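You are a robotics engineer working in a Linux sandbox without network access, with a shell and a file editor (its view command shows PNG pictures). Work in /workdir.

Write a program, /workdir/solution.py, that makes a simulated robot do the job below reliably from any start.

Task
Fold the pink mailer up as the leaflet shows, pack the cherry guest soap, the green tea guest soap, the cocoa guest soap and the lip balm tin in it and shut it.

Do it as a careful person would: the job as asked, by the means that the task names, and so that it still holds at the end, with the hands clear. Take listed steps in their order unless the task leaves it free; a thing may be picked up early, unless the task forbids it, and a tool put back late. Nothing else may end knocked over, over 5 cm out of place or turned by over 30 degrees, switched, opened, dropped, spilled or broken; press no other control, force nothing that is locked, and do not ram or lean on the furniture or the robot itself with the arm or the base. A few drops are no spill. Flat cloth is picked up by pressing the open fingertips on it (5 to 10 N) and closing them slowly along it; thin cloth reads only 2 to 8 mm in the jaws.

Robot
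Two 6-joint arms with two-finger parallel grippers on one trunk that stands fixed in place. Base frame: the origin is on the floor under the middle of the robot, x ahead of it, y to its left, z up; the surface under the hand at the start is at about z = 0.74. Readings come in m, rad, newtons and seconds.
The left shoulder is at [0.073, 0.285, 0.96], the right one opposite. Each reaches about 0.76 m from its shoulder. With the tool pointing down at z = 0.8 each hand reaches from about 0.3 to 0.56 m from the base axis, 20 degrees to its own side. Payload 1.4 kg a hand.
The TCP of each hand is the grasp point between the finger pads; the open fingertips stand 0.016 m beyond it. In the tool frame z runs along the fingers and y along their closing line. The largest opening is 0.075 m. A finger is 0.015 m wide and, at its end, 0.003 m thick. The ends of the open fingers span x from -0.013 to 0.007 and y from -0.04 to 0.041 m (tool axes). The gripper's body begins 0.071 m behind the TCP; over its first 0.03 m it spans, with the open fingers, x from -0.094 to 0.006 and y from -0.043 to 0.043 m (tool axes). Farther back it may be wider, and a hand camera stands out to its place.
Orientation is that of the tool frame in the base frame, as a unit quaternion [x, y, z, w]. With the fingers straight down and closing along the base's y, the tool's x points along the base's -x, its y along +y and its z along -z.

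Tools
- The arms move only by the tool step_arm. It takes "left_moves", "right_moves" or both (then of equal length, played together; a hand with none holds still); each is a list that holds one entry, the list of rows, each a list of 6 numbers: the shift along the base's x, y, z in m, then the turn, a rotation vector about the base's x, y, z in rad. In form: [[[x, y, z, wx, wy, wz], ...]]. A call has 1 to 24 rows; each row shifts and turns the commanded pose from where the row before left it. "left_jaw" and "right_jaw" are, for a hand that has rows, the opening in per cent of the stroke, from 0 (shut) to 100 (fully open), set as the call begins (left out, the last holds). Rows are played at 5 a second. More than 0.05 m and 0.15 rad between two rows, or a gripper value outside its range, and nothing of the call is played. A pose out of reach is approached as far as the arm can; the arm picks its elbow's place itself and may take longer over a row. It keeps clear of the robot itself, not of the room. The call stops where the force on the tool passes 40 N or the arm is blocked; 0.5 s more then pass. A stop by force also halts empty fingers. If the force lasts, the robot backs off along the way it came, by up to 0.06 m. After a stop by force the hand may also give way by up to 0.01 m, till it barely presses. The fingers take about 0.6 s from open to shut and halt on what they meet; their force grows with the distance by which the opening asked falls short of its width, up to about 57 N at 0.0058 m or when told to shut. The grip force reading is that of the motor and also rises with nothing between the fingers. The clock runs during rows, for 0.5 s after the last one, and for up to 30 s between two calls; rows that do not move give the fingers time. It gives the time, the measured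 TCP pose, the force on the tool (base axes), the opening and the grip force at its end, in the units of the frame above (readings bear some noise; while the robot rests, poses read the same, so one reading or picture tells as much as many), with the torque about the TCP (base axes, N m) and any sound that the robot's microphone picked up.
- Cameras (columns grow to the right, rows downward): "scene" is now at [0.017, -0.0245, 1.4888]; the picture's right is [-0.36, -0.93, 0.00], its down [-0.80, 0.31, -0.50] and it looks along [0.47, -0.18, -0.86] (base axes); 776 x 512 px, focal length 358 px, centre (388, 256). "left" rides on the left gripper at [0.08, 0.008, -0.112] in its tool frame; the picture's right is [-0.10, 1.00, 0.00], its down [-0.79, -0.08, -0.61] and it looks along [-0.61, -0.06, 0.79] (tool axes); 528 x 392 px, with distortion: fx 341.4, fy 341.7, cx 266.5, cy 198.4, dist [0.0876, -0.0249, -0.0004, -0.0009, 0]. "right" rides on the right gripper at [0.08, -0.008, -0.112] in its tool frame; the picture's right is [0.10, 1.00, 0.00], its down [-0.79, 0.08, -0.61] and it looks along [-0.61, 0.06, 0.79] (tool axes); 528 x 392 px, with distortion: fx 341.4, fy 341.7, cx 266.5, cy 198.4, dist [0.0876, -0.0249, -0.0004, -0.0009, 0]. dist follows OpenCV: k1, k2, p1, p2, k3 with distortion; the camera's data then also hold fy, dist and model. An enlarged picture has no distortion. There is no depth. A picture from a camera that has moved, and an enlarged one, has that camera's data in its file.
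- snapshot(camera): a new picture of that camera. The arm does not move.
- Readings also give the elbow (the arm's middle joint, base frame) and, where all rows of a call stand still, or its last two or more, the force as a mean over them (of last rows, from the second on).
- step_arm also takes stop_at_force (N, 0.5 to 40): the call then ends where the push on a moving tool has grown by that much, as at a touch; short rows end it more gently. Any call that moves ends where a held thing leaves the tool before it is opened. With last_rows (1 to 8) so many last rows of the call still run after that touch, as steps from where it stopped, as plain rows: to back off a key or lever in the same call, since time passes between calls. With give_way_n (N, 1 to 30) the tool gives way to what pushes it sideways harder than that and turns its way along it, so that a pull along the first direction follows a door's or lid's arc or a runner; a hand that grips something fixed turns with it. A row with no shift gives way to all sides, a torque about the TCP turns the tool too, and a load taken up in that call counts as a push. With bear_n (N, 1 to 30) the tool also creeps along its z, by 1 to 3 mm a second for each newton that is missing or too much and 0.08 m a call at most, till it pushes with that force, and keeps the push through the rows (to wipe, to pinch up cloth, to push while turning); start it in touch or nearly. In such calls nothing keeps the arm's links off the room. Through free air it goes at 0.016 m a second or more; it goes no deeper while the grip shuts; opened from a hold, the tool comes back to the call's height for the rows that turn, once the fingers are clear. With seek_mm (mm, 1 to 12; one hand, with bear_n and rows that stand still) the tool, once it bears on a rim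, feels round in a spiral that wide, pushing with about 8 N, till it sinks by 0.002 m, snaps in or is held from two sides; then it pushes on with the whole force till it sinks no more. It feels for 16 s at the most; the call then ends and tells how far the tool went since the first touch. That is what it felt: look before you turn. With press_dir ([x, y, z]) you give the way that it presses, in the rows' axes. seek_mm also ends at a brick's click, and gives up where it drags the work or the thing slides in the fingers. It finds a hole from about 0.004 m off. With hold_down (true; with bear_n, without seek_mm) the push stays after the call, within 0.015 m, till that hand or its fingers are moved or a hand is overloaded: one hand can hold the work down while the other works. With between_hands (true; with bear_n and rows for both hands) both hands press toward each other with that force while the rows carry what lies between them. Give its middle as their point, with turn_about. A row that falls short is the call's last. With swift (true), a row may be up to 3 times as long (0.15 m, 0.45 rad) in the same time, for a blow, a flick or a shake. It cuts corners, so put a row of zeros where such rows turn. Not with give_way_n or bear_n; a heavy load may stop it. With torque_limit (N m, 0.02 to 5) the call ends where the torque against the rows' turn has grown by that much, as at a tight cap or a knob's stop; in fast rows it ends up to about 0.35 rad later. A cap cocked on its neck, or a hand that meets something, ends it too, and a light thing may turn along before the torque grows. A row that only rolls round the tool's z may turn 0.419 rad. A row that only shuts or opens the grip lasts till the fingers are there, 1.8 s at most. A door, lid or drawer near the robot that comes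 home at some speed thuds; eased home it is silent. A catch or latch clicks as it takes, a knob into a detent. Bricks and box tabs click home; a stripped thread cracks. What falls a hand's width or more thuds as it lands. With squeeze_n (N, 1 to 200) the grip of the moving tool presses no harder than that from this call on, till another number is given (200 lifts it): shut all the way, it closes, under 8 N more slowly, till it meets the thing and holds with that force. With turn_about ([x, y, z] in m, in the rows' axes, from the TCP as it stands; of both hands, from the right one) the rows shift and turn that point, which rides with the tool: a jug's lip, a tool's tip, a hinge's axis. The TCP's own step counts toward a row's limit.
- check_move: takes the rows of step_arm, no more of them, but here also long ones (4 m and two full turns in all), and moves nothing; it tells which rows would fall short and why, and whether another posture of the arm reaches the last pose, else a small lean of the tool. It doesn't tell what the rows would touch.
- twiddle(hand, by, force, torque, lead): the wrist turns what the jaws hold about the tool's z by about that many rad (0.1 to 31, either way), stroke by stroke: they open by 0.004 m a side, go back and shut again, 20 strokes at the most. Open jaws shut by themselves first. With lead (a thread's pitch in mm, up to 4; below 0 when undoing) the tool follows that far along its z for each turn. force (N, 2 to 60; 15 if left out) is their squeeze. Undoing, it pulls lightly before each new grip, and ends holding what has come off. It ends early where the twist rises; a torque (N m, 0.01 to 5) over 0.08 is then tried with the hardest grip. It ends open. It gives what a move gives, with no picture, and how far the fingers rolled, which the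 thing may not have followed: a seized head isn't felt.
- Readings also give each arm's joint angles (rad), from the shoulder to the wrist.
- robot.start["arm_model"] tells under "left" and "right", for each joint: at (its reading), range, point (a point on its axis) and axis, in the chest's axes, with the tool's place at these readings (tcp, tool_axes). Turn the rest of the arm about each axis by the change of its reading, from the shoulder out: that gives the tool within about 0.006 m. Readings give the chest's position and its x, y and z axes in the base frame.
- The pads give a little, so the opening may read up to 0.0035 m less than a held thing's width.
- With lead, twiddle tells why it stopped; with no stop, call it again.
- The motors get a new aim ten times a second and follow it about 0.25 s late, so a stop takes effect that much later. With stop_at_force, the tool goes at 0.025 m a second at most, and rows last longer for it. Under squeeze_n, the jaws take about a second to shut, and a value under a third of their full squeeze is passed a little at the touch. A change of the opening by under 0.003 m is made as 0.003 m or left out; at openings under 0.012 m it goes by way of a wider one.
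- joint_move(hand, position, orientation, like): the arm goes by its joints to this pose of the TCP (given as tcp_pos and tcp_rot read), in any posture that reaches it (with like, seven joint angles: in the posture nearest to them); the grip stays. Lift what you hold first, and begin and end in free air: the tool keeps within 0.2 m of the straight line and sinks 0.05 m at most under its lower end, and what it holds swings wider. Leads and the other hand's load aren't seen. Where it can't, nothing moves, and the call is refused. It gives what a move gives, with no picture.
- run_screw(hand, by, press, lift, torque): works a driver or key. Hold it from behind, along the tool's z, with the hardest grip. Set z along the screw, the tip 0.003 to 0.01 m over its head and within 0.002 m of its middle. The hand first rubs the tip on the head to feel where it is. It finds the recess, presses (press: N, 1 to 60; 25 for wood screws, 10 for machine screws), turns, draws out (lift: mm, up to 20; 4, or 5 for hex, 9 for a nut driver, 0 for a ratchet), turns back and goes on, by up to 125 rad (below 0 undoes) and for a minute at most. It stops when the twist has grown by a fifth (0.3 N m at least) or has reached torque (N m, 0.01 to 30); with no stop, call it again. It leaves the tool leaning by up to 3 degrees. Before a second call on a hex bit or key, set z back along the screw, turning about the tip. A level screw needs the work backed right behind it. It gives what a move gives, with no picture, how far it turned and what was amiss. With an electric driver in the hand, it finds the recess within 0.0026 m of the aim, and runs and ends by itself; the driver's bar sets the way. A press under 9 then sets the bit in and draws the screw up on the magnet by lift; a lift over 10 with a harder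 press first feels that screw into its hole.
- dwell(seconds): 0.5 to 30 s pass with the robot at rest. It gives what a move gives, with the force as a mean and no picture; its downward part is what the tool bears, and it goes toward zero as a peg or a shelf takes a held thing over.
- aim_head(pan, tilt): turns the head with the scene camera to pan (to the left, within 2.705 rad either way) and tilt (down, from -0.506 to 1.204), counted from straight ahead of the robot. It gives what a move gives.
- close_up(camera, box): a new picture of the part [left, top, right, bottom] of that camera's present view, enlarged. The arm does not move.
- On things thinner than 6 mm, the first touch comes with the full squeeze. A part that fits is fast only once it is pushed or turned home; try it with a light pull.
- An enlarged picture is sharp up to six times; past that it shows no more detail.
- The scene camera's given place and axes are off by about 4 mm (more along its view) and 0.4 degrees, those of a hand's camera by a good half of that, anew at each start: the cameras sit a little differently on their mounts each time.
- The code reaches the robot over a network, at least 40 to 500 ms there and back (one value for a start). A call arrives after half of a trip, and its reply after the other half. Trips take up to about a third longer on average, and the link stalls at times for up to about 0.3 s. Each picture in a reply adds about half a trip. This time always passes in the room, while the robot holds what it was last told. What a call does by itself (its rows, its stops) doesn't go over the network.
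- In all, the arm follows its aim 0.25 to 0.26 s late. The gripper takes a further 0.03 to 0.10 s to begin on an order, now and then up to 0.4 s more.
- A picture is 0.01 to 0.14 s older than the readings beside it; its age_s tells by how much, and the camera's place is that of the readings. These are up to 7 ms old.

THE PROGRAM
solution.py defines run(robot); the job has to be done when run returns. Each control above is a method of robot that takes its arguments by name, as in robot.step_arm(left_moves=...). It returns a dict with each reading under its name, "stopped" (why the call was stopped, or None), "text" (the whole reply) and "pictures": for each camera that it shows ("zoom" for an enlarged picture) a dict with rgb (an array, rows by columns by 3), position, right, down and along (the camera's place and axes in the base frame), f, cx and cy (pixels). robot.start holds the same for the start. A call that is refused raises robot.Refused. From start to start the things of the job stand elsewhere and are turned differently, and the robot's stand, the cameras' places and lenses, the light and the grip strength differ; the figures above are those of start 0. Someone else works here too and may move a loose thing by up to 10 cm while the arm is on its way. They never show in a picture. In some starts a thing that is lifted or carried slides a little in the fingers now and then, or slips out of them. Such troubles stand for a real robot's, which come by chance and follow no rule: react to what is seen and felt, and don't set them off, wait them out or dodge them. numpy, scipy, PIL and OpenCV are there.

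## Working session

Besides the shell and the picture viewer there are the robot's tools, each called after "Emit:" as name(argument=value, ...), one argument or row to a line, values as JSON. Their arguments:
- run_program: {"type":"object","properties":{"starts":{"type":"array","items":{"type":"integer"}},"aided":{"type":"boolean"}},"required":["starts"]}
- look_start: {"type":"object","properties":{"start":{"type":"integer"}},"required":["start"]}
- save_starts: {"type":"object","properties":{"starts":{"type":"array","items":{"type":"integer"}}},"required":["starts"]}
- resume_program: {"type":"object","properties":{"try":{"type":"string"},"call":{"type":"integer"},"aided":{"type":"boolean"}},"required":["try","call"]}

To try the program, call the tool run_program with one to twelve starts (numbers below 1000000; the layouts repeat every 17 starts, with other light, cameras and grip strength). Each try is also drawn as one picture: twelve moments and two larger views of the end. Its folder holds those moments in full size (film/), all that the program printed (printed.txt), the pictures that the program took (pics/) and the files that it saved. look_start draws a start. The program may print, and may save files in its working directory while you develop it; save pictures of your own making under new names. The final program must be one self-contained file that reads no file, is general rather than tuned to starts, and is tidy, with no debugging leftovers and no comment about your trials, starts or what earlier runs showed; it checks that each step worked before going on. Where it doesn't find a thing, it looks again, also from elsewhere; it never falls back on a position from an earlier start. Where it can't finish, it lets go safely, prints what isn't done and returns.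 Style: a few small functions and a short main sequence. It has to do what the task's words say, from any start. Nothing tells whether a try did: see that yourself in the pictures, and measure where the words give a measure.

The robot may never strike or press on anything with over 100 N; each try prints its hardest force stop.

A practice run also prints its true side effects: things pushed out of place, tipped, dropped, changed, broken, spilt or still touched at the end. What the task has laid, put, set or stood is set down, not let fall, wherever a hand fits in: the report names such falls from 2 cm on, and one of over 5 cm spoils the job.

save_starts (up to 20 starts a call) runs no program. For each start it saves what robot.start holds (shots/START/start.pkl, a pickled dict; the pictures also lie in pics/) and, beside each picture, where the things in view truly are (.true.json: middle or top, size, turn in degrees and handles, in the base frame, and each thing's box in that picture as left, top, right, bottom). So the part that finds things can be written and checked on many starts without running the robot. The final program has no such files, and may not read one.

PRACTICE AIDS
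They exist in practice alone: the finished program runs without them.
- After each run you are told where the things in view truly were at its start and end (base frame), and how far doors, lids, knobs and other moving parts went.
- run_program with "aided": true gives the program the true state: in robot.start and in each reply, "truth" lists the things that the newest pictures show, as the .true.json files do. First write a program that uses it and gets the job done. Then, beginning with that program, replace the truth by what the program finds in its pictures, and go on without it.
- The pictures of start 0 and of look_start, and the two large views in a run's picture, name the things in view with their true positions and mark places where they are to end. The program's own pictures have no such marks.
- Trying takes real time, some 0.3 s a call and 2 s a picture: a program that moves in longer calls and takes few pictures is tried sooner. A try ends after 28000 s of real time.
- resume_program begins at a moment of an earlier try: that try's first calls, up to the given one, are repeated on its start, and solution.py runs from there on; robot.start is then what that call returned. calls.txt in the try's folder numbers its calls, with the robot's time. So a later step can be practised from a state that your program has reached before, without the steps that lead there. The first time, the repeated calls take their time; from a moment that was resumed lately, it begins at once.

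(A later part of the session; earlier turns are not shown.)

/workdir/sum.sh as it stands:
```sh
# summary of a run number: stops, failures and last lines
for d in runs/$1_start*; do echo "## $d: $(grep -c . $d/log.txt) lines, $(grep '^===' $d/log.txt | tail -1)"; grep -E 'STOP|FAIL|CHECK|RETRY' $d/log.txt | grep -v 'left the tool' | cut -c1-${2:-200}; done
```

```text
truly, at the end (base frame, m): pink mailer middle [0.373, -0.051, 0.741], turned -98.0 degrees; pink mailer inside top [0.377, -0.051, 0.743], turned -98.0 degrees; green tea guest soap middle [0.354, -0.037, 0.752], turned 169.0 degrees; sample board middle [0.352, -0.38, 0.744], turned 77.0 degrees; order board middle [0.382, 0.32, 0.744], turned -121.0 degrees; pink mailer right wall top middle [0.359, -0.15, 0.805], turned to 89.8 degrees (shut 90.0, open 0.0); pink mailer right outer wall middle [0.358, -0.153, 0.773], turned to 89.6 degrees (shut 90.0, open 0.0); pink mailer right lid wing middle [0.36, -0.142, 0.779], turned to 89.1 degrees (shut 90.0, open 0.0); pink mailer right inner wall middle [0.359, -0.146, 0.774], turned to 89.6 degrees (shut 90.0, open 0.0); pink mailer right back ear middle [0.393, -0.155, 0.771], turned to 89.6 degrees (shut 90.0, open 0.0); pink mailer lid middle [0.374, -0.051, 0.802], turned to 90.9 degrees (shut 90.0, open 0.0); pink mailer left wall top middle [0.388, 0.048, 0.804], turned to 90.6 degrees (shut 90.0, open 0.0); pink mailer left outer wall middle [0.388, 0.052, 0.773], turned to 89.6 degrees (shut 90.0, open 0.0); pink mailer front wall middle [0.309, -0.041, 0.773], turned to 89.2 degrees (shut 90.0, open 0.0); pink mailer tuck flap middle [0.312, -0.042, 0.772], turned to 88.7 degrees (shut 90.0, open 0.0); pink mailer left inner wall middle [0.387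, 0.045, 0.773], turned to 88.7 degrees (shut 90.0, open 0.0)
truly, parts that move: pink mailer right back ear turns from 90 (shut) to 0 (open) degrees: 0 at the start, -3 to 156.3 on the way, 89.6 at the end; pink mailer left outer wall turns from 90 (shut) to 0 (open) degrees: 0 at the start, 0 to 90.4 on the way, 89.6 at the end; pink mailer left wall top turns from 90 (shut) to 0 (open) degrees: 0 at the start, -0.4 to 98.6 on the way, 90.6 at the end; pink mailer left front ear turns from 90 (shut) to 0 (open) degrees: -0 at the start, -0 to 154.3 on the way, 89.6 at the end; pink mailer left inner wall turns from 90 (shut) to 0 (open) degrees: 0 at the start, -0.3 to 108.6 on the way, 88.7 at the end; pink mailer right outer wall turns from 90 (shut) to 0 (open) degrees: 0 at the start, 0 to 90.4 on the way, 89.6 at the end; pink mailer right wall top turns from 90 (shut) to 0 (open) degrees: 0 at the start, 0 to 98.5 on the way, 89.8 at the end; pink mailer right lid wing turns from 90 (shut) to 0 (open) degrees: 0 at the start, 0 to 145.3 on the way, 89.1 at the end

start 8: the program ran to its end; ended at 444 s after 319 calls; force stops 0; side effects: order board was pushed out of place; mailer front is still touched; mailer right back ear is still touched; mailer left back ear is still touched; picture: runs/146_start8/film.png
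truly, at the start (base frame, m): pink mailer middle [0.317, -0.068, 0.741], turned -85.0 degrees; cherry guest soap middle [0.292, 0.235, 0.757], turned -107.0 degrees; pink mailer inside top [0.321, -0.067, 0.743], turned -85.0 degrees; green tea guest soap middle [0.388, 0.206, 0.757], turned -107.0 degrees; cocoa guest soap middle [0.401, -0.453, 0.757], turned 67.0 degrees; lip balm tin middle [0.309, -0.414, 0.757], turned 67.0 degrees; pink mailer right inner wall middle [0.334, -0.271, 0.741], turned to 0.0 degrees (shut 90.0, open 0.0); pink mailer right wall top middle [0.331, -0.237, 0.741], turned to 0.0 degrees (shut 90.0, open 0.0); pink mailer left outer wall middle [0.306, 0.067, 0.741], turned to 0.0 degrees (shut 90.0, open 0.0); pink mailer right outer wall middle [0.329, -0.202, 0.741], turned to 0.0 degrees (shut 90.0, open 0.0); pink mailer left wall top middle [0.303, 0.102, 0.741], turned to 0.0 degrees (shut 90.0, open 0.0); pink mailer left front ear middle [0.212, 0.052, 0.741], turned to -0.0 degrees (shut 90.0, open 0.0); pink mailer right front ear middle [0.234, -0.204, 0.741], turned to -0.0 degrees (shut 90.0, open 0.0); pink mailer left inner wall middle [0.3, 0.136, 0.741], turned to 0.0 degrees (shut 90.0, open 0.0); pink mailer left back ear middle [0.4, 0.068, 0.741], turned to 0.0 degrees (shut 90.0, open 0.0); pink mailer right back ear middle [0.422, -0.188, 0.741], turned to 0.0 degrees (shut 90.0, open 0.0)
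truly, at the end (base frame, m): pink mailer middle [0.527, -0.038, 0.742], turned -96.0 degrees; cherry guest soap middle [0.227, 0.269, 0.757], turned -132.0 degrees; pink mailer inside top [0.531, -0.038, 0.743], turned -96.0 degrees; green tea guest soap middle [0.301, 0.202, 0.757], turned -132.0 degrees; cocoa guest soap middle [0.401, -0.453, 0.757], turned 67.0 degrees; lip balm tin middle [0.309, -0.414, 0.757], turned 67.0 degrees; pink mailer right back ear middle [0.558, -0.14, 0.777], turned to 93.7 degrees (shut 90.0, open 0.0); pink mailer left back ear middle [0.58, 0.055, 0.777], turned to 92.6 degrees (shut 90.0, open 0.0); pink mailer left outer wall middle [0.542, 0.096, 0.747], turned to 9.6 degrees (shut 90.0, open 0.0); pink mailer right outer wall middle [0.512, -0.172, 0.742], turned to 0.1 degrees (shut 90.0, open 0.0); pink mailer left inner wall middle [0.545, 0.123, 0.784], turned to 88.7 degrees (shut 90.0, open 0.0); pink mailer left wall top middle [0.546, 0.13, 0.753], turned to 9.7 degrees (shut 90.0, open 0.0); pink mailer right wall top middle [0.509, -0.207, 0.742], turned to 1.0 degrees (shut 90.0, open 0.0); pink mailer left front ear middle [0.476, 0.074, 0.783], turned to 79.2 degrees (shut 90.0, open 0.0); pink mailer right front ear middle [0.452, -0.138, 0.783], turned to 75.1 degrees (shut 90.0, open 0.0); pink mailer back wall middle [0.597, -0.046, 0.773], turned to 78.8 degrees (shut 90.0, open 0.0)
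truly, parts that move: pink mailer right inner wall turns from 90 (shut) to 0 (open) degrees: 0 at the start, 0 to 1.3 on the way, 1.1 at the end; pink mailer right wall top turns from 90 (shut) to 0 (open) degrees: 0 at the start, 0 to 1.8 on the way, 1 at the end; pink mailer left outer wall turns from 90 (shut) to 0 (open) degrees: 0 at the start, 0 to 91.7 on the way, 9.6 at the end; pink mailer right outer wall turns from 90 (shut) to 0 (open) degrees: 0 at the start, 0 to 11.9 on the way, 0.1 at the end; pink mailer left wall top turns from 90 (shut) to 0 (open) degrees: 0 at the start, -7.6 to 53.8 on the way, 9.7 at the end; pink mailer left front ear turns from 90 (shut) to 0 (open) degrees: -0 at the start, -0 to 155.5 on the way, 79.2 at the end; pink mailer right front ear turns from 90 (shut) to 0 (open) degrees: -0 at the start, -0 to 154.7 on the way, 75.1 at the end; pink mailer left inner wall turns from 90 (shut) to 0 (open) degrees: 0 at the start, 0 to 152.1 on the way, 88.7 at the end
Trouble: the left wall does not close.
The left hand is not clear: stopped in row 3 (right hand): the arm was blocked; the commanded pose is now the measured one.
Trouble: the left wall does not close.

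start 9: the program ran to its end; ended at 848 s after 487 calls; force stops 0; side effects: none; picture: runs/146_start9/film.png
truly, at the start (base frame, m): pink mailer middle [0.384, -0.077, 0.741], turned -68.0 degrees; cherry guest soap middle [0.445, 0.204, 0.757], turned -92.0 degrees; pink mailer inside top [0.388, -0.076, 0.743], turned -68.0 degrees; green tea guest soap middle [0.545, 0.201, 0.757], turned -92.0 degrees; cocoa guest soap middle [0.438, -0.454, 0.757], turned -63.0 degrees; lip balm tin middle [0.528, -0.41, 0.757], turned -63.0 degrees; pink mailer right front ear middle [0.344, -0.231, 0.741], turned to -0.0 degrees (shut 90.0, open 0.0); pink mailer left wall top middle [0.321, 0.081, 0.741], turned to 0.0 degrees (shut 90.0, open 0.0); pink mailer left front ear middle [0.249, 0.007, 0.741], turned to -0.0 degrees (shut 90.0, open 0.0); pink mailer left outer wall middle [0.334, 0.048, 0.741], turned to 0.0 degrees (shut 90.0, open 0.0); pink mailer left inner wall middle [0.308, 0.113, 0.741], turned to 0.0 degrees (shut 90.0, open 0.0); pink mailer right outer wall middle [0.434, -0.202, 0.741], turned to 0.0 degrees (shut 90.0, open 0.0); pink mailer right wall top middle [0.447, -0.235, 0.741], turned to 0.0 degrees (shut 90.0, open 0.0); pink mailer right inner wall middle [0.46, -0.267, 0.741], turned to 0.0 degrees (shut 90.0, open 0.0); pink mailer front wall middle [0.296, -0.112, 0.741], turned to 0.0 degrees (shut 90.0, open 0.0); pink mailer left back ear middle [0.424, 0.077, 0.741], turned to 0.0 degrees (shut 90.0, open 0.0)
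truly, at the end (base frame, m): pink mailer middle [0.392, -0.047, 0.741], turned -104.0 degrees; cherry guest soap middle [0.442, -0.012, 0.752], turned 166.0 degrees; green tea guest soap middle [0.382, -0.03, 0.752], turned 157.0 degrees; pink mailer right wall top middle [0.367, -0.144, 0.805], turned to 90.4 degrees (shut 90.0, open 0.0); pink mailer right outer wall middle [0.366, -0.147, 0.773], turned to 89.6 degrees (shut 90.0, open 0.0); pink mailer right lid wing middle [0.369, -0.136, 0.779], turned to 89.1 degrees (shut 90.0, open 0.0); pink mailer right inner wall middle [0.368, -0.14, 0.773], turned to 89.0 degrees (shut 90.0, open 0.0); sample board middle [0.483, -0.432, 0.744], turned -63.0 degrees; pink mailer right front ear middle [0.333, -0.135, 0.772], turned to 89.6 degrees (shut 90.0, open 0.0); order board middle [0.495, 0.202, 0.744], turned -92.0 degrees; pink mailer lid middle [0.392, -0.047, 0.802], turned to 90.9 degrees (shut 90.0, open 0.0); pink mailer left front ear middle [0.382, 0.059, 0.772], turned to 89.6 degrees (shut 90.0, open 0.0); pink mailer left wall top middle [0.417, 0.05, 0.805], turned to 89.3 degrees (shut 90.0, open 0.0); pink mailer back wall middle [0.453, -0.063, 0.773], turned to 91.2 degrees (shut 90.0, open 0.0); pink mailer tuck flap middle [0.333, -0.032, 0.772], turned to 88.7 degrees (shut 90.0, open 0.0); pink mailer front wall middle [0.33, -0.031, 0.773], turned to 89.2 degrees (shut 90.0, open 0.0)
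truly, parts that move: pink mailer right front ear turns from 90 (shut) to 0 (open) degrees: -0 at the start, -0 to 155.4 on the way, 89.6 at the end; pink mailer left wall top turns from 90 (shut) to 0 (open) degrees: 0 at the start, 0 to 95.9 on the way, 89.3 at the end; pink mailer left front ear turns from 90 (shut) to 0 (open) degrees: -0 at the start, -0 to 152.5 on the way, 89.6 at the end; pink mailer left outer wall turns from 90 (shut) to 0 (open) degrees: 0 at the start, 0 to 90.4 on the way, 89.6 at the end; pink mailer left inner wall turns from 90 (shut) to 0 (open) degrees: 0 at the start, 0 to 108.3 on the way, 90.1 at the end; pink mailer right outer wall turns from 90 (shut) to 0 (open) degrees: 0 at the start, 0 to 90.4 on the way, 89.6 at the end; pink mailer right wall top turns from 90 (shut) to 0 (open) degrees: 0 at the start, -1.5 to 98.9 on the way, 90.4 at the end; pink mailer right inner wall turns from 90 (shut) to 0 (open) degrees: 0 at the start, -1.5 to 107 on the way, 89 at the end

start 12: the program ran to its end; ended at 455 s after 260 calls; force stops 0; side effects: order board was pushed out of place; mailer front is still touched; mailer right inner is still touched; picture: runs/146_start12/film.png
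truly, at the start (base frame, m): pink mailer middle [0.326, 0.039, 0.741], turned -133.0 degrees; cherry guest soap middle [0.286, 0.295, 0.757], turned -73.0 degrees; pink mailer inside top [0.329, 0.037, 0.743], turned -133.0 degrees; green tea guest soap middle [0.381, 0.325, 0.757], turned -73.0 degrees; cocoa guest soap middle [0.426, -0.349, 0.757], turned 67.0 degrees; lip balm tin middle [0.334, -0.31, 0.757], turned 67.0 degrees; pink mailer right back ear middle [0.308, -0.119, 0.741], turned to 0.0 degrees (shut 90.0, open 0.0); pink mailer right lid wing middle [0.388, -0.175, 0.741], turned to 0.0 degrees (shut 90.0, open 0.0); pink mailer front wall middle [0.256, 0.104, 0.741], turned to 0.0 degrees (shut 90.0, open 0.0); pink mailer right outer wall middle [0.235, -0.06, 0.741], turned to 0.0 degrees (shut 90.0, open 0.0); pink mailer left front ear middle [0.344, 0.198, 0.741], turned to -0.0 degrees (shut 90.0, open 0.0); pink mailer left outer wall middle [0.418, 0.139, 0.741], turned to 0.0 degrees (shut 90.0, open 0.0); pink mailer back wall middle [0.397, -0.025, 0.741], turned to -0.0 degrees (shut 90.0, open 0.0); pink mailer left wall top middle [0.441, 0.164, 0.741], turned to 0.0 degrees (shut 90.0, open 0.0); pink mailer lid middle [0.466, -0.089, 0.741], turned to 0.0 degrees (shut 90.0, open 0.0); pink mailer left inner wall middle [0.465, 0.19, 0.741], turned to 0.0 degrees (shut 90.0, open 0.0)
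truly, at the end (base frame, m): pink mailer middle [0.318, 0.095, 0.827], turned -131.0 degrees; cherry guest soap middle [0.225, 0.333, 0.755], turned -4.0 degrees; pink mailer inside top [0.318, 0.096, 0.823], turned -131.0 degrees; green tea guest soap middle [0.297, 0.386, 0.757], turned 32.0 degrees; cocoa guest soap middle [0.426, -0.349, 0.757], turned 67.0 degrees; lip balm tin middle [0.334, -0.31, 0.757], turned 67.0 degrees; pink mailer front wall middle [0.345, 0.071, 0.911], turned to -35.6 degrees (shut 90.0, open 0.0); pink mailer left front ear middle [0.43, 0.168, 0.91], turned to -0.8 degrees (shut 90.0, open 0.0); pink mailer left outer wall middle [0.407, 0.197, 0.828], turned to -0.6 degrees (shut 90.0, open 0.0); pink mailer right front ear middle [0.263, -0.027, 0.91], turned to 5.4 degrees (shut 90.0, open 0.0); pink mailer left wall top middle [0.43, 0.223, 0.827], turned to 14.3 degrees (shut 90.0, open 0.0); pink mailer back wall middle [0.311, 0.101, 0.758], turned to 93.0 degrees (shut 90.0, open 0.0); pink mailer left inner wall middle [0.458, 0.243, 0.822], turned to 1.8 degrees (shut 90.0, open 0.0); pink mailer right outer wall middle [0.229, -0.006, 0.828], turned to -2.4 degrees (shut 90.0, open 0.0); pink mailer lid middle [0.378, 0.042, 0.742], turned to 31.8 degrees (shut 90.0, open 0.0); pink mailer left back ear middle [0.395, 0.199, 0.759], turned to -0.1 degrees (shut 90.0, open 0.0)
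truly, parts that move: pink mailer right back ear turns from 90 (shut) to 0 (open) degrees: 0 at the start, -5.7 to 158.9 on the way, 72.7 at the end; pink mailer right lid wing turns from 90 (shut) to 0 (open) degrees: 0 at the start, 0 to 3.3 on the way, 1.1 at the end; pink mailer front wall turns from 90 (shut) to 0 (open) degrees: 0 at the start, -47.1 to 89.7 on the way, -35.6 at the end; pink mailer right outer wall turns from 90 (shut) to 0 (open) degrees: 0 at the start, -24.9 to 17.5 on the way, -2.4 at the end; pink mailer left front ear turns from 90 (shut) to 0 (open) degrees: -0 at the start, -0.8 to 0.2 on the way, -0.8 at the end; pink mailer left outer wall turns from 90 (shut) to 0 (open) degrees: 0 at the start, -0.6 to 6.9 on the way, -0.6 at the end; pink mailer back wall turns from 90 (shut) to 0 (open) degrees: -0 at the start, -0 to 138.4 on the way, 93 at the end; pink mailer left wall top turns from 90 (shut) to 0 (open) degrees: 0 at the start, 0 to 41.3 on the way, 14.3 at the end
Trouble: the mailer is not found.
Trouble: the mailer is not found.
Trouble: the mailer is not found.

start 13: the program ran to its end; ended at 678 s after 487 calls; force stops 0; side effects: none; picture: runs/146_start13/film.png
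truly, at the start (base frame, m): pink mailer middle [0.373, -0.16, 0.741], turned -86.0 degrees; cherry guest soap middle [0.438, 0.176, 0.757], turned 101.0 degrees; pink mailer inside top [0.377, -0.16, 0.743], turned -86.0 degrees; green tea guest soap middle [0.34, 0.156, 0.757], turned 101.0 degrees; cocoa guest soap middle [0.433, -0.527, 0.757], turned 73.0 degrees; lip balm tin middle [0.338, -0.497, 0.757], turned 73.0 degrees; pink mailer left front ear middle [0.269, -0.039, 0.741], turned to -0.0 degrees (shut 90.0, open 0.0); sample board middle [0.386, -0.512, 0.744], turned 73.0 degrees; pink mailer right inner wall middle [0.389, -0.363, 0.741], turned to 0.0 degrees (shut 90.0, open 0.0); pink mailer left outer wall middle [0.362, -0.025, 0.741], turned to 0.0 degrees (shut 90.0, open 0.0); pink mailer left wall top middle [0.359, 0.01, 0.741], turned to 0.0 degrees (shut 90.0, open 0.0); pink mailer left inner wall middle [0.357, 0.044, 0.741], turned to 0.0 degrees (shut 90.0, open 0.0); pink mailer right wall top middle [0.386, -0.329, 0.741], turned to 0.0 degrees (shut 90.0, open 0.0); pink mailer front wall middle [0.278, -0.167, 0.741], turned to 0.0 degrees (shut 90.0, open 0.0); pink mailer right front ear middle [0.289, -0.295, 0.741], turned to -0.0 degrees (shut 90.0, open 0.0); pink mailer right outer wall middle [0.383, -0.294, 0.741], turned to 0.0 degrees (shut 90.0, open 0.0)
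truly, at the end (base frame, m): pink mailer middle [0.362, -0.074, 0.741], turned -104.0 degrees; cherry guest soap middle [0.405, -0.034, 0.752], turned -10.0 degrees; pink mailer inside top [0.366, -0.075, 0.743], turned -104.0 degrees; green tea guest soap middle [0.342, -0.068, 0.752], turned 167.0 degrees; pink mailer right wall top middle [0.338, -0.172, 0.805], turned to 90.0 degrees (shut 90.0, open 0.0); pink mailer right outer wall middle [0.337, -0.175, 0.773], turned to 89.6 degrees (shut 90.0, open 0.0); pink mailer right lid wing middle [0.339, -0.164, 0.779], turned to 89.1 degrees (shut 90.0, open 0.0); pink mailer right inner wall middle [0.339, -0.168, 0.773], turned to 89.3 degrees (shut 90.0, open 0.0); pink mailer right front ear middle [0.303, -0.163, 0.772], turned to 89.6 degrees (shut 90.0, open 0.0); pink mailer right back ear middle [0.371, -0.18, 0.771], turned to 89.6 degrees (shut 90.0, open 0.0); sample board middle [0.386, -0.512, 0.744], turned 72.0 degrees; order board middle [0.389, 0.166, 0.744], turned 101.0 degrees; pink mailer lid middle [0.362, -0.074, 0.802], turned to 90.9 degrees (shut 90.0, open 0.0); pink mailer back wall middle [0.423, -0.09, 0.773], turned to 91.2 degrees (shut 90.0, open 0.0); pink mailer tuck flap middle [0.302, -0.06, 0.772], turned to 88.7 degrees (shut 90.0, open 0.0); pink mailer front wall middle [0.299, -0.059, 0.773], turned to 89.2 degrees (shut 90.0, open 0.0)
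truly, parts that move: pink mailer left front ear turns from 90 (shut) to 0 (open) degrees: -0 at the start, -0 to 152.5 on the way, 89.6 at the end; pink mailer right inner wall turns from 90 (shut) to 0 (open) degrees: 0 at the start, -1.8 to 109.5 on the way, 89.3 at the end; pink mailer left outer wall turns from 90 (shut) to 0 (open) degrees: 0 at the start, 0 to 90.4 on the way, 89.6 at the end; pink mailer left wall top turns from 90 (shut) to 0 (open) degrees: 0 at the start, -0.5 to 94.5 on the way, 89.7 at the end; pink mailer left inner wall turns from 90 (shut) to 0 (open) degrees: 0 at the start, -0.4 to 109.6 on the way, 89.7 at the end; pink mailer right wall top turns from 90 (shut) to 0 (open) degrees: 0 at the start, -2 to 98.5 on the way, 90 at the end; pink mailer front wall turns from 90 (shut) to 0 (open) degrees: 0 at the start, 0 to 90 on the way, 89.2 at the end; pink mailer right front ear turns from 90 (shut) to 0 (open) degrees: -0 at the start, -0 to 155.1 on the way, 89.6 at the end
Trouble: the cocoa soap has slipped out.

start 14: the program ran to its end; ended at 672 s after 450 calls; force stops 0; side effects: none; picture: runs/146_start14/film.png
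truly, at the start (base frame, m): pink mailer middle [0.412, -0.109, 0.741], turned -109.0 degrees; cherry guest soap middle [0.509, 0.232, 0.757], turned 64.0 degrees; pink mailer inside top [0.416, -0.11, 0.743], turned -109.0 degrees; green tea guest soap middle [0.419, 0.276, 0.757], turned 64.0 degrees; cocoa guest soap middle [0.371, -0.4, 0.757], turned -90.0 degrees; lip balm tin middle [0.471, -0.4, 0.757], turned -90.0 degrees; pink mailer right outer wall middle [0.367, -0.236, 0.741], turned to 0.0 degrees (shut 90.0, open 0.0); pink mailer right wall top middle [0.356, -0.269, 0.741], turned to 0.0 degrees (shut 90.0, open 0.0); pink mailer right inner wall middle [0.344, -0.302, 0.741], turned to 0.0 degrees (shut 90.0, open 0.0); pink mailer right back ear middle [0.458, -0.261, 0.741], turned to 0.0 degrees (shut 90.0, open 0.0); pink mailer right front ear middle [0.28, -0.199, 0.741], turned to -0.0 degrees (shut 90.0, open 0.0); sample board middle [0.421, -0.4, 0.744], turned -90.0 degrees; pink mailer back wall middle [0.502, -0.14, 0.741], turned to -0.0 degrees (shut 90.0, open 0.0); pink mailer front wall middle [0.322, -0.077, 0.741], turned to 0.0 degrees (shut 90.0, open 0.0); pink mailer right lid wing middle [0.554, -0.281, 0.741], turned to 0.0 degrees (shut 90.0, open 0.0); pink mailer left front ear middle [0.365, 0.044, 0.741], turned to -0.0 degrees (shut 90.0, open 0.0)
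truly, at the end (base frame, m): pink mailer middle [0.392, -0.073, 0.741], turned -100.0 degrees; pink mailer inside top [0.396, -0.073, 0.743], turned -100.0 degrees; green tea guest soap middle [0.372, -0.058, 0.752], turned -10.0 degrees; sample board middle [0.421, -0.4, 0.744], turned -90.0 degrees; pink mailer right wall top middle [0.375, -0.171, 0.805], turned to 89.5 degrees (shut 90.0, open 0.0); pink mailer right front ear middle [0.34, -0.165, 0.772], turned to 89.6 degrees (shut 90.0, open 0.0); pink mailer right outer wall middle [0.375, -0.175, 0.773], turned to 89.6 degrees (shut 90.0, open 0.0); pink mailer right lid wing middle [0.376, -0.164, 0.779], turned to 89.1 degrees (shut 90.0, open 0.0); pink mailer right back ear middle [0.409, -0.177, 0.771], turned to 89.6 degrees (shut 90.0, open 0.0); order board middle [0.464, 0.254, 0.744], turned 64.0 degrees; pink mailer lid middle [0.392, -0.073, 0.802], turned to 90.9 degrees (shut 90.0, open 0.0); pink mailer front wall middle [0.329, -0.062, 0.773], turned to 89.2 degrees (shut 90.0, open 0.0); pink mailer tuck flap middle [0.332, -0.062, 0.772], turned to 88.7 degrees (shut 90.0, open 0.0); pink mailer back wall middle [0.455, -0.083, 0.773], turned to 91.2 degrees (shut 90.0, open 0.0); pink mailer left front ear middle [0.374, 0.032, 0.772], turned to 89.6 degrees (shut 90.0, open 0.0); pink mailer left wall top middle [0.409, 0.026, 0.805], turned to 90.1 degrees (shut 90.0, open 0.0)
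truly, parts that move: pink mailer right outer wall turns from 90 (shut) to 0 (open) degrees: 0 at the start, 0 to 90.4 on the way, 89.6 at the end; pink mailer right wall top turns from 90 (shut) to 0 (open) degrees: 0 at the start, 0 to 98.2 on the way, 89.5 at the end; pink mailer right inner wall turns from 90 (shut) to 0 (open) degrees: 0 at the start, 0 to 109.7 on the way, 89.9 at the end; pink mailer right back ear turns from 90 (shut) to 0 (open) degrees: 0 at the start, -6.3 to 159.7 on the way, 89.6 at the end; pink mailer right front ear turns from 90 (shut) to 0 (open) degrees: -0 at the start, -0 to 159.8 on the way, 89.6 at the end; pink mailer back wall turns from 90 (shut) to 0 (open) degrees: -0 at the start, -0 to 138.7 on the way, 91.2 at the end; pink mailer front wall turns from 90 (shut) to 0 (open) degrees: 0 at the start, 0 to 89.7 on the way, 89.2 at the end; pink mailer right lid wing turns from 90 (shut) to 0 (open) degrees: 0 at the start, 0 to 144.1 on the way, 89.1 at the end

start 16: the program ran to its end; ended at 744 s after 449 calls; force stops 0; side effects: order board was pushed out of place; picture: runs/146_start16/film.png
truly, at the start (base frame, m): pink mailer middle [0.442, -0.138, 0.741], turned -94.0 degrees; cherry guest soap middle [0.439, 0.205, 0.757], turned -110.0 degrees; green tea guest soap middle [0.533, 0.172, 0.757], turned -110.0 degrees; cocoa guest soap middle [0.421, -0.45, 0.757], turned -90.0 degrees; lip balm tin middle [0.521, -0.45, 0.757], turned -90.0 degrees; pink mailer left front ear middle [0.358, -0.003, 0.741], turned to -0.0 degrees (shut 90.0, open 0.0); pink mailer left wall top middle [0.455, 0.031, 0.741], turned to 0.0 degrees (shut 90.0, open 0.0); pink mailer left inner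 wall middle [0.458, 0.065, 0.741], turned to 0.0 degrees (shut 90.0, open 0.0); pink mailer left outer wall middle [0.452, -0.004, 0.741], turned to 0.0 degrees (shut 90.0, open 0.0); pink mailer front wall middle [0.347, -0.131, 0.741], turned to 0.0 degrees (shut 90.0, open 0.0); order board middle [0.486, 0.189, 0.744], turned -110.0 degrees; pink mailer left back ear middle [0.546, -0.017, 0.741], turned to 0.0 degrees (shut 90.0, open 0.0); sample board middle [0.471, -0.45, 0.744], turned -90.0 degrees; pink mailer right inner wall middle [0.427, -0.342, 0.741], turned to 0.0 degrees (shut 90.0, open 0.0); pink mailer right front ear middle [0.339, -0.259, 0.741], turned to -0.0 degrees (shut 90.0, open 0.0); pink mailer right wall top middle [0.43, -0.308, 0.741], turned to 0.0 degrees (shut 90.0, open 0.0)
truly, at the end (base frame, m): pink mailer middle [0.398, -0.067, 0.741], turned -103.0 degrees; cherry guest soap middle [0.443, -0.028, 0.752], turned 177.0 degrees; green tea guest soap middle [0.384, -0.054, 0.752], turned 162.0 degrees; order board middle [0.36, 0.224, 0.744], turned -154.0 degrees; pink mailer right wall top middle [0.375, -0.165, 0.805], turned to 90.4 degrees (shut 90.0, open 0.0); pink mailer right outer wall middle [0.375, -0.168, 0.773], turned to 89.6 degrees (shut 90.0, open 0.0); pink mailer right front ear middle [0.34, -0.157, 0.772], turned to 89.6 degrees (shut 90.0, open 0.0); pink mailer right lid wing middle [0.377, -0.157, 0.779], turned to 89.1 degrees (shut 90.0, open 0.0); pink mailer right inner wall middle [0.376, -0.161, 0.773], turned to 88.9 degrees (shut 90.0, open 0.0); pink mailer right back ear middle [0.409, -0.173, 0.771], turned to 89.6 degrees (shut 90.0, open 0.0); sample board middle [0.471, -0.45, 0.744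], turned -90.0 degrees; pink mailer lid middle [0.398, -0.067, 0.802], turned to 90.9 degrees (shut 90.0, open 0.0); pink mailer front wall middle [0.335, -0.053, 0.773], turned to 89.2 degrees (shut 90.0, open 0.0); pink mailer tuck flap middle [0.338, -0.054, 0.772], turned to 88.7 degrees (shut 90.0, open 0.0); pink mailer left front ear middle [0.385, 0.038, 0.772], turned to 89.6 degrees (shut 90.0, open 0.0); pink mailer left wall top middle [0.42, 0.03, 0.805], turned to 90.0 degrees (shut 90.0, open 0.0)
truly, parts that move: pink mailer left front ear turns from 90 (shut) to 0 (open) degrees: -0 at the start, -0 to 152.9 on the way, 89.6 at the end; pink mailer left wall top turns from 90 (shut) to 0 (open) degrees: 0 at the start, -1.4 to 91.5 on the way, 90 at the end; pink mailer left inner wall turns from 90 (shut) to 0 (open) degrees: 0 at the start, -1.3 to 111.1 on the way, 89.4 at the end; pink mailer left outer wall turns from 90 (shut) to 0 (open) degrees: 0 at the start, 0 to 90.4 on the way, 89.6 at the end; pink mailer front wall turns from 90 (shut) to 0 (open) degrees: 0 at the start, 0 to 90.1 on the way, 89.2 at the end; pink mailer left back ear turns from 90 (shut) to 0 (open) degrees: 0 at the start, -0.7 to 157.3 on the way, 89.6 at the end; pink mailer right inner wall turns from 90 (shut) to 0 (open) degrees: 0 at the start, -0.1 to 107.7 on the way, 88.9 at the end; pink mailer right front ear turns from 90 (shut) to 0 (open) degrees: -0 at the start, -0 to 159.4 on the way, 89.6 at the end
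```

```bash
cd /workdir; bash sum.sh 146 170; for s in 2 3 4 5 7 9 13 14 16; do grep '^LEFT' runs/146_start$s/log.txt | sed -e "s/'//g" -e 's/left_/l/g; s/right_/r/g' | cut -c1-260; done
```

```text
## runs/146_start12: 236 lines, === 260 FAILED t=447 real=1500
190 track FAIL 76/0.30 53/0.17 moved [0 0 0] err [-6.8 13.   5.2] B84(61) 
193 track FAIL 59/0.24 41/0.13 moved [0 0 0] err [-7.8 15.   6.2] B84(61) 
196 track FAIL 66/0.27 43/0.14 moved [0 0 0] err [-6.8 16.   6.2] B84(61) 
199 track FAIL 62/0.25 44/0.14 moved [0 0 0] err [-6.8 17.   6.2] B84(60) 
202 track FAIL 66/0.28 45/0.15 moved [0 0 0] err [-6.8 18.   6.2] B84(60) 
205 track FAIL 67/0.28 47/0.16 moved [0 0 0] err [-6.8 18.   6.2] B84(60) 
213 track FAIL 15/0.05 49/0.24 moved [0 0 0] err [-44.8 -50.   23.2] rbe90(79) F90(43) ro1(6) B84(80) rfe90(34) rfe=34
216 track FAIL 9/0.03 6/0.04 moved [0 0 0] err [ 19.2 -98.    6.2] rbe90(82) F90(29) ro1(8) B84(70) rfe90(56) rfe=56 rt=4
219 track FAIL 40/0.11 14/0.05 moved [0 0 0] err [ 41.2 -89.   -7.8] rbe90(72) F90(61) ro1(-5) B84(80) rfe90(14) 
RETRY Trouble: the mailer is not found. attempt fold_box stand_walls prop_walls inspect
229 track FAIL 37/0.16 24/0.07 23/0.06 25/0.07 29/0.08 moved [0 0 0] err [ 9.2 -6.  63.2] rbe90(73) rw0(1) F90(53) ro1(18) lfe0(-0) lo1(1) B84(65) lt0(18) L1(-1) lbe1(0) 
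232 track FAIL 21/0.09 21/0.12 26/0.15 26/0.15 24/0.13 35/0.15 38/0.17 40/0.17 31/0.14 moved [0 0 0] err [ 22.2 -20.   51.2] rbe90(73) rw0(1) F90(56) ro1(13) lfe0(-0) lo1
235 track FAIL 22/0.10 33/0.15 34/0.16 29/0.13 32/0.15 37/0.21 45/0.19 30/0.19 moved [0 0 0] err [ 18.2 -19.   54.2] rbe90(73) rw0(1) F90(50) ro1(15) lfe0(-0) lo1(0) B84(
RETRY Trouble: the mailer is not found. attempt take_stock inspect
241 track FAIL 23/0.12 20/0.14 25/0.17 23/0.14 moved [0 0 0] err [ -12.8  -44.  -101.8] rbe90(74) rw0(1) F90(71) ro1(3) lfe0(-1) lo1(0) B84(83) lt0(19) L1(1) lbe1(0) rfe9
244 track FAIL 33/0.12 42/0.14 52/0.15 34/0.10 34/0.10 55/0.16 moved [0 0 0] err [ -58.8  -26.  -135.8] rbe90(74) rw0(1) F90(47) ro1(3) lfe0(-1) lo1(0) B84(96) lt0(19) L1
247 track FAIL 33/0.12 32/0.14 48/0.21 52/0.24 17/0.05 26/0.09 24/0.09 64/0.20 68/0.21 82/0.23 moved [0 0 0] err [ -24.8    4.  -133.8] rbe90(73) rw0(1) F90(40) ro1(3) lf
RETRY Trouble: the mailer is not found. attempt take_stock inspect
253 track FAIL 27/0.18 22/0.06 26/0.09 26/0.09 29/0.10 30/0.09 29/0.10 moved [0 0 0] err [ 51.2 -96.   31.2] rbe90(73) rw0(1) F90(-46) ro1(-12) lfe0(-1) lo1(-1) B84(95) l
256 track FAIL 22/0.14 30/0.08 41/0.10 moved [0 0 0] err [ 81.2 -79.   20.2] rbe90(73) rw0(1) F90(-47) ro1(-17) lfe0(-1) lo1(-1) B84(97) lt0(14) L1(50) lbe1(0) rfe90(5) l
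259 track FAIL 21/0.09 33/0.17 36/0.21 10/0.06 11/0.07 35/0.22 moved [0 0 0] err [ 71.2 -91.   39.2] rbe90(73) rw0(1) F90(-36) ro1(-3) lfe0(-1) lo1(-1) B84(93) lt0(14) L1
RETRY Trouble: the mailer is not found. attempt take_stock inspect
FAILED RuntimeError('too many troubles') Traceback (most recent call last):
=== 260 FAILED t=447 real=1500
## runs/146_start13: 387 lines, === 487 END t=678 real=1944
   STOPPED l q[-29 -2 115 71 2 -11] aim[-30 -3 116 71 1 -9] ["left joints allow a turn about the tool's z of", 'the left forearm leant on something, up to 13 N', 'stopped
326 park/travel l[-247 446 191]P[0 0 0]w50.9/0  STOP stopped in row 12 (left hand): the arm was blocked; the commanded pose is now the measured one
RETRY Trouble: the cocoa soap has slipped out. attempt pack_goods pack require
## runs/146_start14: 361 lines, === 450 END t=672 real=2002
## runs/146_start16: 354 lines, === 449 END t=744 real=2163
## runs/146_start2: 395 lines, === 485 END t=802 real=2285
## runs/146_start3: 399 lines, === 500 END t=754 real=2171
   STOPPED l q[50 49 97 -5 39 37] aim[50 56 101 7 33 37] ["left joints allow a turn about the tool's z of", 'stopped in row 13 (left hand)']
262 lock/press l[49 99 26]P[0 0 0]w14.7/0 li=90 lt=90 M[415 -149 0 0] STOP stopped in row 13 (left hand): the arm was blocked; the commanded pose is now the measured one
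## runs/146_start4: 390 lines, === 483 END t=726 real=2085
RETRY Trouble: the cherry soap has slipped out. attempt pack_goods pack require
## runs/146_start5: 398 lines, === 490 END t=700 real=2056
## runs/146_start6: 319 lines, === 344 FAILED t=480 real=1588
   STOPPED r q[-18 50 76 71 -35 100] aim[-18 51 76 72 -35 101] l q[47 39 120 -24 -17 -76] aim[48 41 122 -13 -16 -74] ["left joints allow a turn about the tool's z of", "r
136 stand_walls/raise_back_wall r[104 97 109]P[0 0 0] F=46 rbe=-1 B=78 L=1 M[464 -142 -31 1] STOP stopped in row 9 (left hand): the arm was blocked; the commanded pose is
   STOPPED l q[47 39 120 -24 -17 -77] aim[47 41 122 -14 -16 -74] r q[-18 51 76 71 -35 101] aim[-18 51 76 72 -35 101] ["left joints allow a turn about the tool's z of", "r
137 stand_walls/raise_back_wall l[-82 39 30]P[0 0 0]w2.4/59 r[103 98 107]P[0 0 0]  STOP stopped in row 3 (left hand): the arm was blocked; the commanded pose is now the m
RETRY Trouble: the left wall does not close. attempt fold_box fold_side lock squeeze_wall require
RETRY Trouble: the left wall does not close. attempt fold_box fold_side lock squeeze_wall require
RETRY Trouble: the left wall does not close. attempt fold_box fold_side lock squeeze_wall require
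RETRY Trouble: the left wall does not close. attempt fold_box fold_side lock squeeze_wall require
FAILED RuntimeError('too many troubles') 197, in fold_side
=== 344 FAILED t=480 real=1588
## runs/146_start7: 367 lines, === 466 END t=733 real=2121
## runs/146_start8: 274 lines, === 319 FAILED t=444 real=1530
RETRY Trouble: the left wall does not close. attempt fold_box fold_side lock squeeze_wall require
   STOPPED l q[-3 6 110 53 -30 13] aim[-13 4 108 66 4 5] ["left joints allow a turn about the tool's z of", 'stopped in row 4 (right hand)']
260 park/travel l[-20 310 203]P[0 0 0]w60.8/50 lo=22 lt=4 lfe=75 li=116 lbe=78 rbe=52 lw=-1 M[324 109 -1 25] STOP stopped in row 4 (right hand): the arm was blocked; the 
   STOPPED l q[-5 7 110 56 -21 11] aim[-13 4 108 66 4 5] r q[37 25 148 -65 -16 26] aim[27 28 156 -46 14 20] ["left joints allow a turn about the tool's z of", "right join
261 park/travel l[-35 343 186]P[0 0 0]w60.4/46 lo=2 lfe=77 rfe=60 li=143 lbe=88 M[322 127 2 27] STOP stopped in row 3 (right hand): the arm was blocked; the commanded pos
   STOPPED l q[-6 6 110 59 -18 9] aim[-13 4 108 66 4 5] r q[38 26 148 -66 -18 26] aim[29 28 155 -49 9 21] ["left joints allow a turn about the tool's z of", "right joints
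262 park/travel l[-48 355 185]P[0 0 0]w60.0/46 li=150 rbe=49 M[311 137 2 28] STOP stopped in row 3 (right hand): the arm was blocked; the commanded pose is now the measur
   STOPPED l q[-7 6 110 60 -17 8] aim[-13 4 108 66 4 5] r q[39 26 148 -66 -18 26] aim[30 27 154 -52 5 21] ["left joints allow a turn about the tool's z of", "right joints
263 park/travel l[-54 362 186]P[0 0 0]w60.0/45 lo=0 li=152 M[306 144 1 28] STOP stopped in row 3 (right hand): the arm was blocked; the commanded pose is now the measured
RETRY The left hand is not clear: stopped in row 3 (right hand): the arm was blocked; the commanded pose is now the measured one. clear_hands park travel go play play pla
   STOPPED r q[35 26 150 -68 -13 27] aim[26 29 157 -43 19 19] ["right joints allow a turn about the tool's z of", 'stopped in row 19 (right hand)']
265 clear_hands/press_down r[18 -90 104]P[0 0 0]w2.3/52 lo=9 lt=15 rfe=75 li=139 rbe=58 M[339 106 3 25] STOP stopped in row 19 (right hand): the arm was blocked; the comm
RETRY Trouble: the left wall does not close. attempt fold_box fold_side lock squeeze_wall require
RETRY Trouble: the left wall does not close. attempt fold_box fold_side lock squeeze_wall require
FAILED RuntimeError('too many troubles') 197, in fold_side
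=== 319 FAILED t=444 real=1530
## runs/146_start9: 399 lines, === 487 END t=848 real=2265
LEFT [] {ltop: 80, louter: 90, linner: 99, lfront_ear: 90, router: 90, lback_ear: 90, rtop: 94, rback_ear: 90, rinner: 89, front: 89, rfront_ear: 90, back: 91, rwing: 89, lwing: 89, lid: 91, tuck: 89}
LEFT [] {rfront_ear: 90, linner: 90, router: 90, lfront_ear: 90, rtop: 94, ltop: 90, front: 89, rinner: 86, louter: 90, rback_ear: 90, back: 91, lback_ear: 90, lwing: 89, rwing: 89, lid: 91, tuck: 89}
LEFT [] {router: 90, rtop: 89, lfront_ear: 90, rfront_ear: 90, rinner: 90, front: 89, rback_ear: 90, louter: 90, ltop: 90, back: 91, linner: 90, rwing: 89, lback_ear: 90, lwing: 89, lid: 91, tuck: 89}
LEFT [] {louter: 90, ltop: 81, linner: 98, lback_ear: 90, back: 91, lwing: 89, lid: 91, router: 90, rinner: 94, rtop: 86, rback_ear: 90, rwing: 89, lfront_ear: 90, front: 89, rfront_ear: 90, tuck: 89}
LEFT [] {rback_ear: 90, louter: 90, ltop: 91, lfront_ear: 90, linner: 89, router: 90, rtop: 90, rwing: 89, lback_ear: 90, rinner: 90, back: 91, lid: 91, rfront_ear: 90, front: 89, lwing: 89, tuck: 89}
LEFT [] {rfront_ear: 90, ltop: 89, lfront_ear: 90, louter: 90, linner: 90, router: 90, rtop: 90, rinner: 89, front: 89, lback_ear: 90, rback_ear: 90, back: 91, lwing: 89, lid: 91, tuck: 89, rwing: 89}
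LEFT [] {lfront_ear: 90, rinner: 89, louter: 90, ltop: 90, linner: 90, rtop: 90, front: 89, rfront_ear: 90, router: 90, rback_ear: 90, rwing: 89, back: 91, lback_ear: 90, lwing: 89, lid: 91, tuck: 89}
LEFT [] {router: 90, rtop: 90, rinner: 90, rback_ear: 90, rfront_ear: 90, back: 91, front: 89, rwing: 89, lfront_ear: 90, louter: 90, ltop: 90, linner: 89, lback_ear: 90, lid: 91, tuck: 89, lwing: 89}
LEFT [] {lfront_ear: 90, ltop: 90, linner: 89, louter: 90, front: 89, lback_ear: 90, rinner: 89, rfront_ear: 90, rtop: 90, router: 90, rback_ear: 90, back: 91, lwing: 89, lid: 91, rwing: 89, tuck: 89}
```

```bash
cd /workdir; awk '/=== .* prop_walls/{f=1} f{print} /=== .* TROUBLE/{exit}' runs/146_start6/log.txt | grep -v '^   \(sweep\|choose\)' | cut -c1-170
```

```text
=== 165 prop_walls right t=242 real=683
169 track  320/0.85 moved [0 -0 -0] err [-0.8 -0.6 -0.2]  
170 stand_walls/prop_walls r[40 102 33]P[0 -0 0]w49.6/0 
171 stand_walls/prop_walls r[38 100 21]P[0 -0 1]w49.6/0 
172 stand_walls/prop_walls r[36 101 18]P[1 0 -8]w49.6/0 
173 stand_walls/prop_walls r[37 103 17]P[-1 0 -7]w6.8/2 rbe=86
174 prop_walls/withdraw l[-67 16 37]P[-0 0 -0]w2.4/59 
175 prop_walls/withdraw l[-68 16 37]P[-0 0 -1]w30.3/0 
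176 prop_walls/withdraw l[-71 40 78]P[0 0 0]w30.3/0 
179 track  375/0.91 moved [0 -0 -0] err [-0.7 -1.  -0.3] B63(64) 
183 track  322/0.91 moved [-0 -1 -0] err [-0.8 -1.8 -0.3]  
184 prop_walls/stand_lid l[79 98 132]P[-8 4 -3] rbe=83 B=86 lw=2
186 track  233/0.77 moved [-0 -1 0] err [-1.1 -2.4 -0.2] B84(86) 
187 prop_walls/stand_lid l[75 97 140]P[-6 3 -3] rbe=89 L=2 M[406 -148 -2 0]
189 track  250/0.77 moved [-0 -2 -1] err [-0.4 -2.9  0. ] B87(87) 
190 stand_walls/prop_walls r[40 97 16]P[-2 0 -6]w2.0/59 
191 stand_walls/prop_walls l[103 107 147]P[-10 7 -3] 
195 track  269/0.79 moved [-1 1 0] err [-1.6 -2.   0.1] B87(87) 
196 keep_hold/press_down r[40 99 16]P[-0 0 -9]w2.0/59 
=== 196 hold_box right t=277 real=831
   place l [416 -143 -1] -> [431 -173 -1] 2.8 [37 108 26 99] [29 106 10 99] rim 35
197 hold_box/shift r[52 123 17]P[5 1 -8]w2.0/59 F=77 rfe=74 rbe=80 M[430 -162 -10 0]
198 hold_box/press_down r[35 93 16]P[5 1 -15]w2.0/59 
201 track  294/0.79 moved [9 16 -8] err [-1.7 -2.4  1.1] rfe90(74) rbe90(80) 
202 hold_box/press_down r[41 104 18]P[-5 0 -2]w2.0/59 rfe=83 rbe=85 M[435 -165 -13 1]
=== 202 fold_ear left t=284 real=858
207 track  348/0.87 moved [6 -0 -3] err [-0.8 -0.7 -0.1] rfe90(83) 
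210 track  355/0.87 moved [-0 -0 -0] err [-0.8 -0.9 -0.1] rfe90(83) 
211 fold_ear/push_round l[-49 67 22]P[-1 -3 -3] lfe=161
212 fold_ear/push_round l[-49 67 22]P[-1 -2 -3] 
213 fold_ear/push_round l[-48 150 79]P[-1 0 -2] lfe=92 M[435 -163 -13 1]
=== 213 fold_ear left t=302 real=923
214 arrive/travel l[61 183 63]P[-2 0 -2] rfe=84
217 track  218/0.72 moved [1 0 -0] err [-0.3 -1.6 -0.2] rfe90(84) 
218 fold_ear/push_round l[42 69 22]P[0 -2 -3] lbe=155 rfe=86 rbe=87 M[433 -162 -13 1]
219 fold_ear/push_round l[42 69 23]P[0 -1 -3] 
220 fold_ear/push_round l[23 151 75]P[-1 1 -2] lbe=89
223 track  356/0.79 moved [-2 0 1] err [-0.7 -3.2  0.7] lfe91(92) lbe90(89) 
=== 223 raise_flap left t=318 real=978
224 arrive/travel l[-19 257 54]P[1 -2 -2]  order[481 141 744 4 0]
226 track  270/0.63 moved [1 3 -0] err [ 0.1 -0.6  0.7]  
227 fold_side/raise_flap r[41 107 18]P[2 -2 -5]w2.0/59 ro=11 M[436 -166 -15 11]
228 fold_side/raise_flap l[-16 199 33]P[1 -2 -2] lo=2
229 raise_flap/press_down r[41 104 17]P[-5 0 -1]w2.0/59 li=8 lt=8 lo=19 ro=1 M[437 -164 -15 0]
230 fold_side/raise_flap l[-21 174 22]P[1 -4 -3] li=10 lt=11 lo=24
231 fold_side/raise_flap l[-18 151 29]P[0 -4 -2] lo=35
232 fold_side/raise_flap l[-11 137 41]P[2 -6 -4] li=1 lt=1 lo=51
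233 fold_side/raise_flap l[-1 110 42]P[2 -5 -5] li=-1 lt=-1 lo=82
234 fold_side/raise_flap l[5 112 86]P[-5 4 7] li=4 lt=4 lo=86
235 fold_side/raise_flap l[7 151 90]P[-3 3 6] li=6 lt=6 lo=88
237 track  217/0.67 moved [3 -3 -2] err [-1.2 -0.2  0.7] lo89(88) rfe=87
=== 237 roll_over left t=333 real=1024
238 fold_side/roll_over l[9 130 96]P[-3 0 6] lfe=94 li=10 lt=13 lo=91 lbe=101
239 fold_side/roll_over l[9 115 84]P[-4 1 3] lfe=97 li=12 lt=50 lbe=107
240 fold_side/roll_over l[14 106 77]P[-5 2 3] lfe=100 li=17 lt=61 lbe=105
241 fold_side/roll_over l[10 89 51]P[-6 4 4] lfe=95 li=68 lt=47 lbe=93
242 fold_side/roll_over l[17 88 29]P[-3 4 4] lfe=89 li=74 lt=45 lo=87 lbe=89
243 fold_side/roll_over l[26 88 29]P[3 4 2]w66.3/0 lfe=86 li=66 lt=42 lo=79 M[438 -162 -15 1]
244 fold_side/roll_over l[28 90 28]P[8 3 -1]w61.5/29 li=100 lt=10
245 fold_side/roll_over l[30 91 28]P[15 2 -5]w61.2/58 li=102 lt=8
   LAG 0.18
246 fold_side/roll_over l[37 90 31]P[20 1 -9]w61.2/58  M[445 -165 -16 3]
   LAG 0.21
247 fold_side/roll_over l[36 90 31]P[17 -0 -11]w61.2/57 
   LAG 0.16
=== 247 lock left t=347 real=1077
248 lock/squeeze_wall l[34 88 32]P[-1 1 2]w61.2/58 
   LAG 0.16
249 lock/squeeze_wall l[34 88 33]P[-2 1 3]w61.2/57 lo=77
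   LAG 0.16
250 lock/squeeze_wall l[34 88 33]P[-2 1 3]w61.2/57 lt=7
   LAG 0.16
251 lock/squeeze_wall l[34 88 33]P[-2 1 3]w61.2/58 lo=76
   LAG 0.16
252 lock/squeeze_wall l[34 89 34]P[-2 1 3]w61.2/58 
   LAG 0.16
RETRY Trouble: the left wall does not close. attempt fold_box fold_side lock squeeze_wall require
=== 252 TROUBLE t=356 real=1112
```

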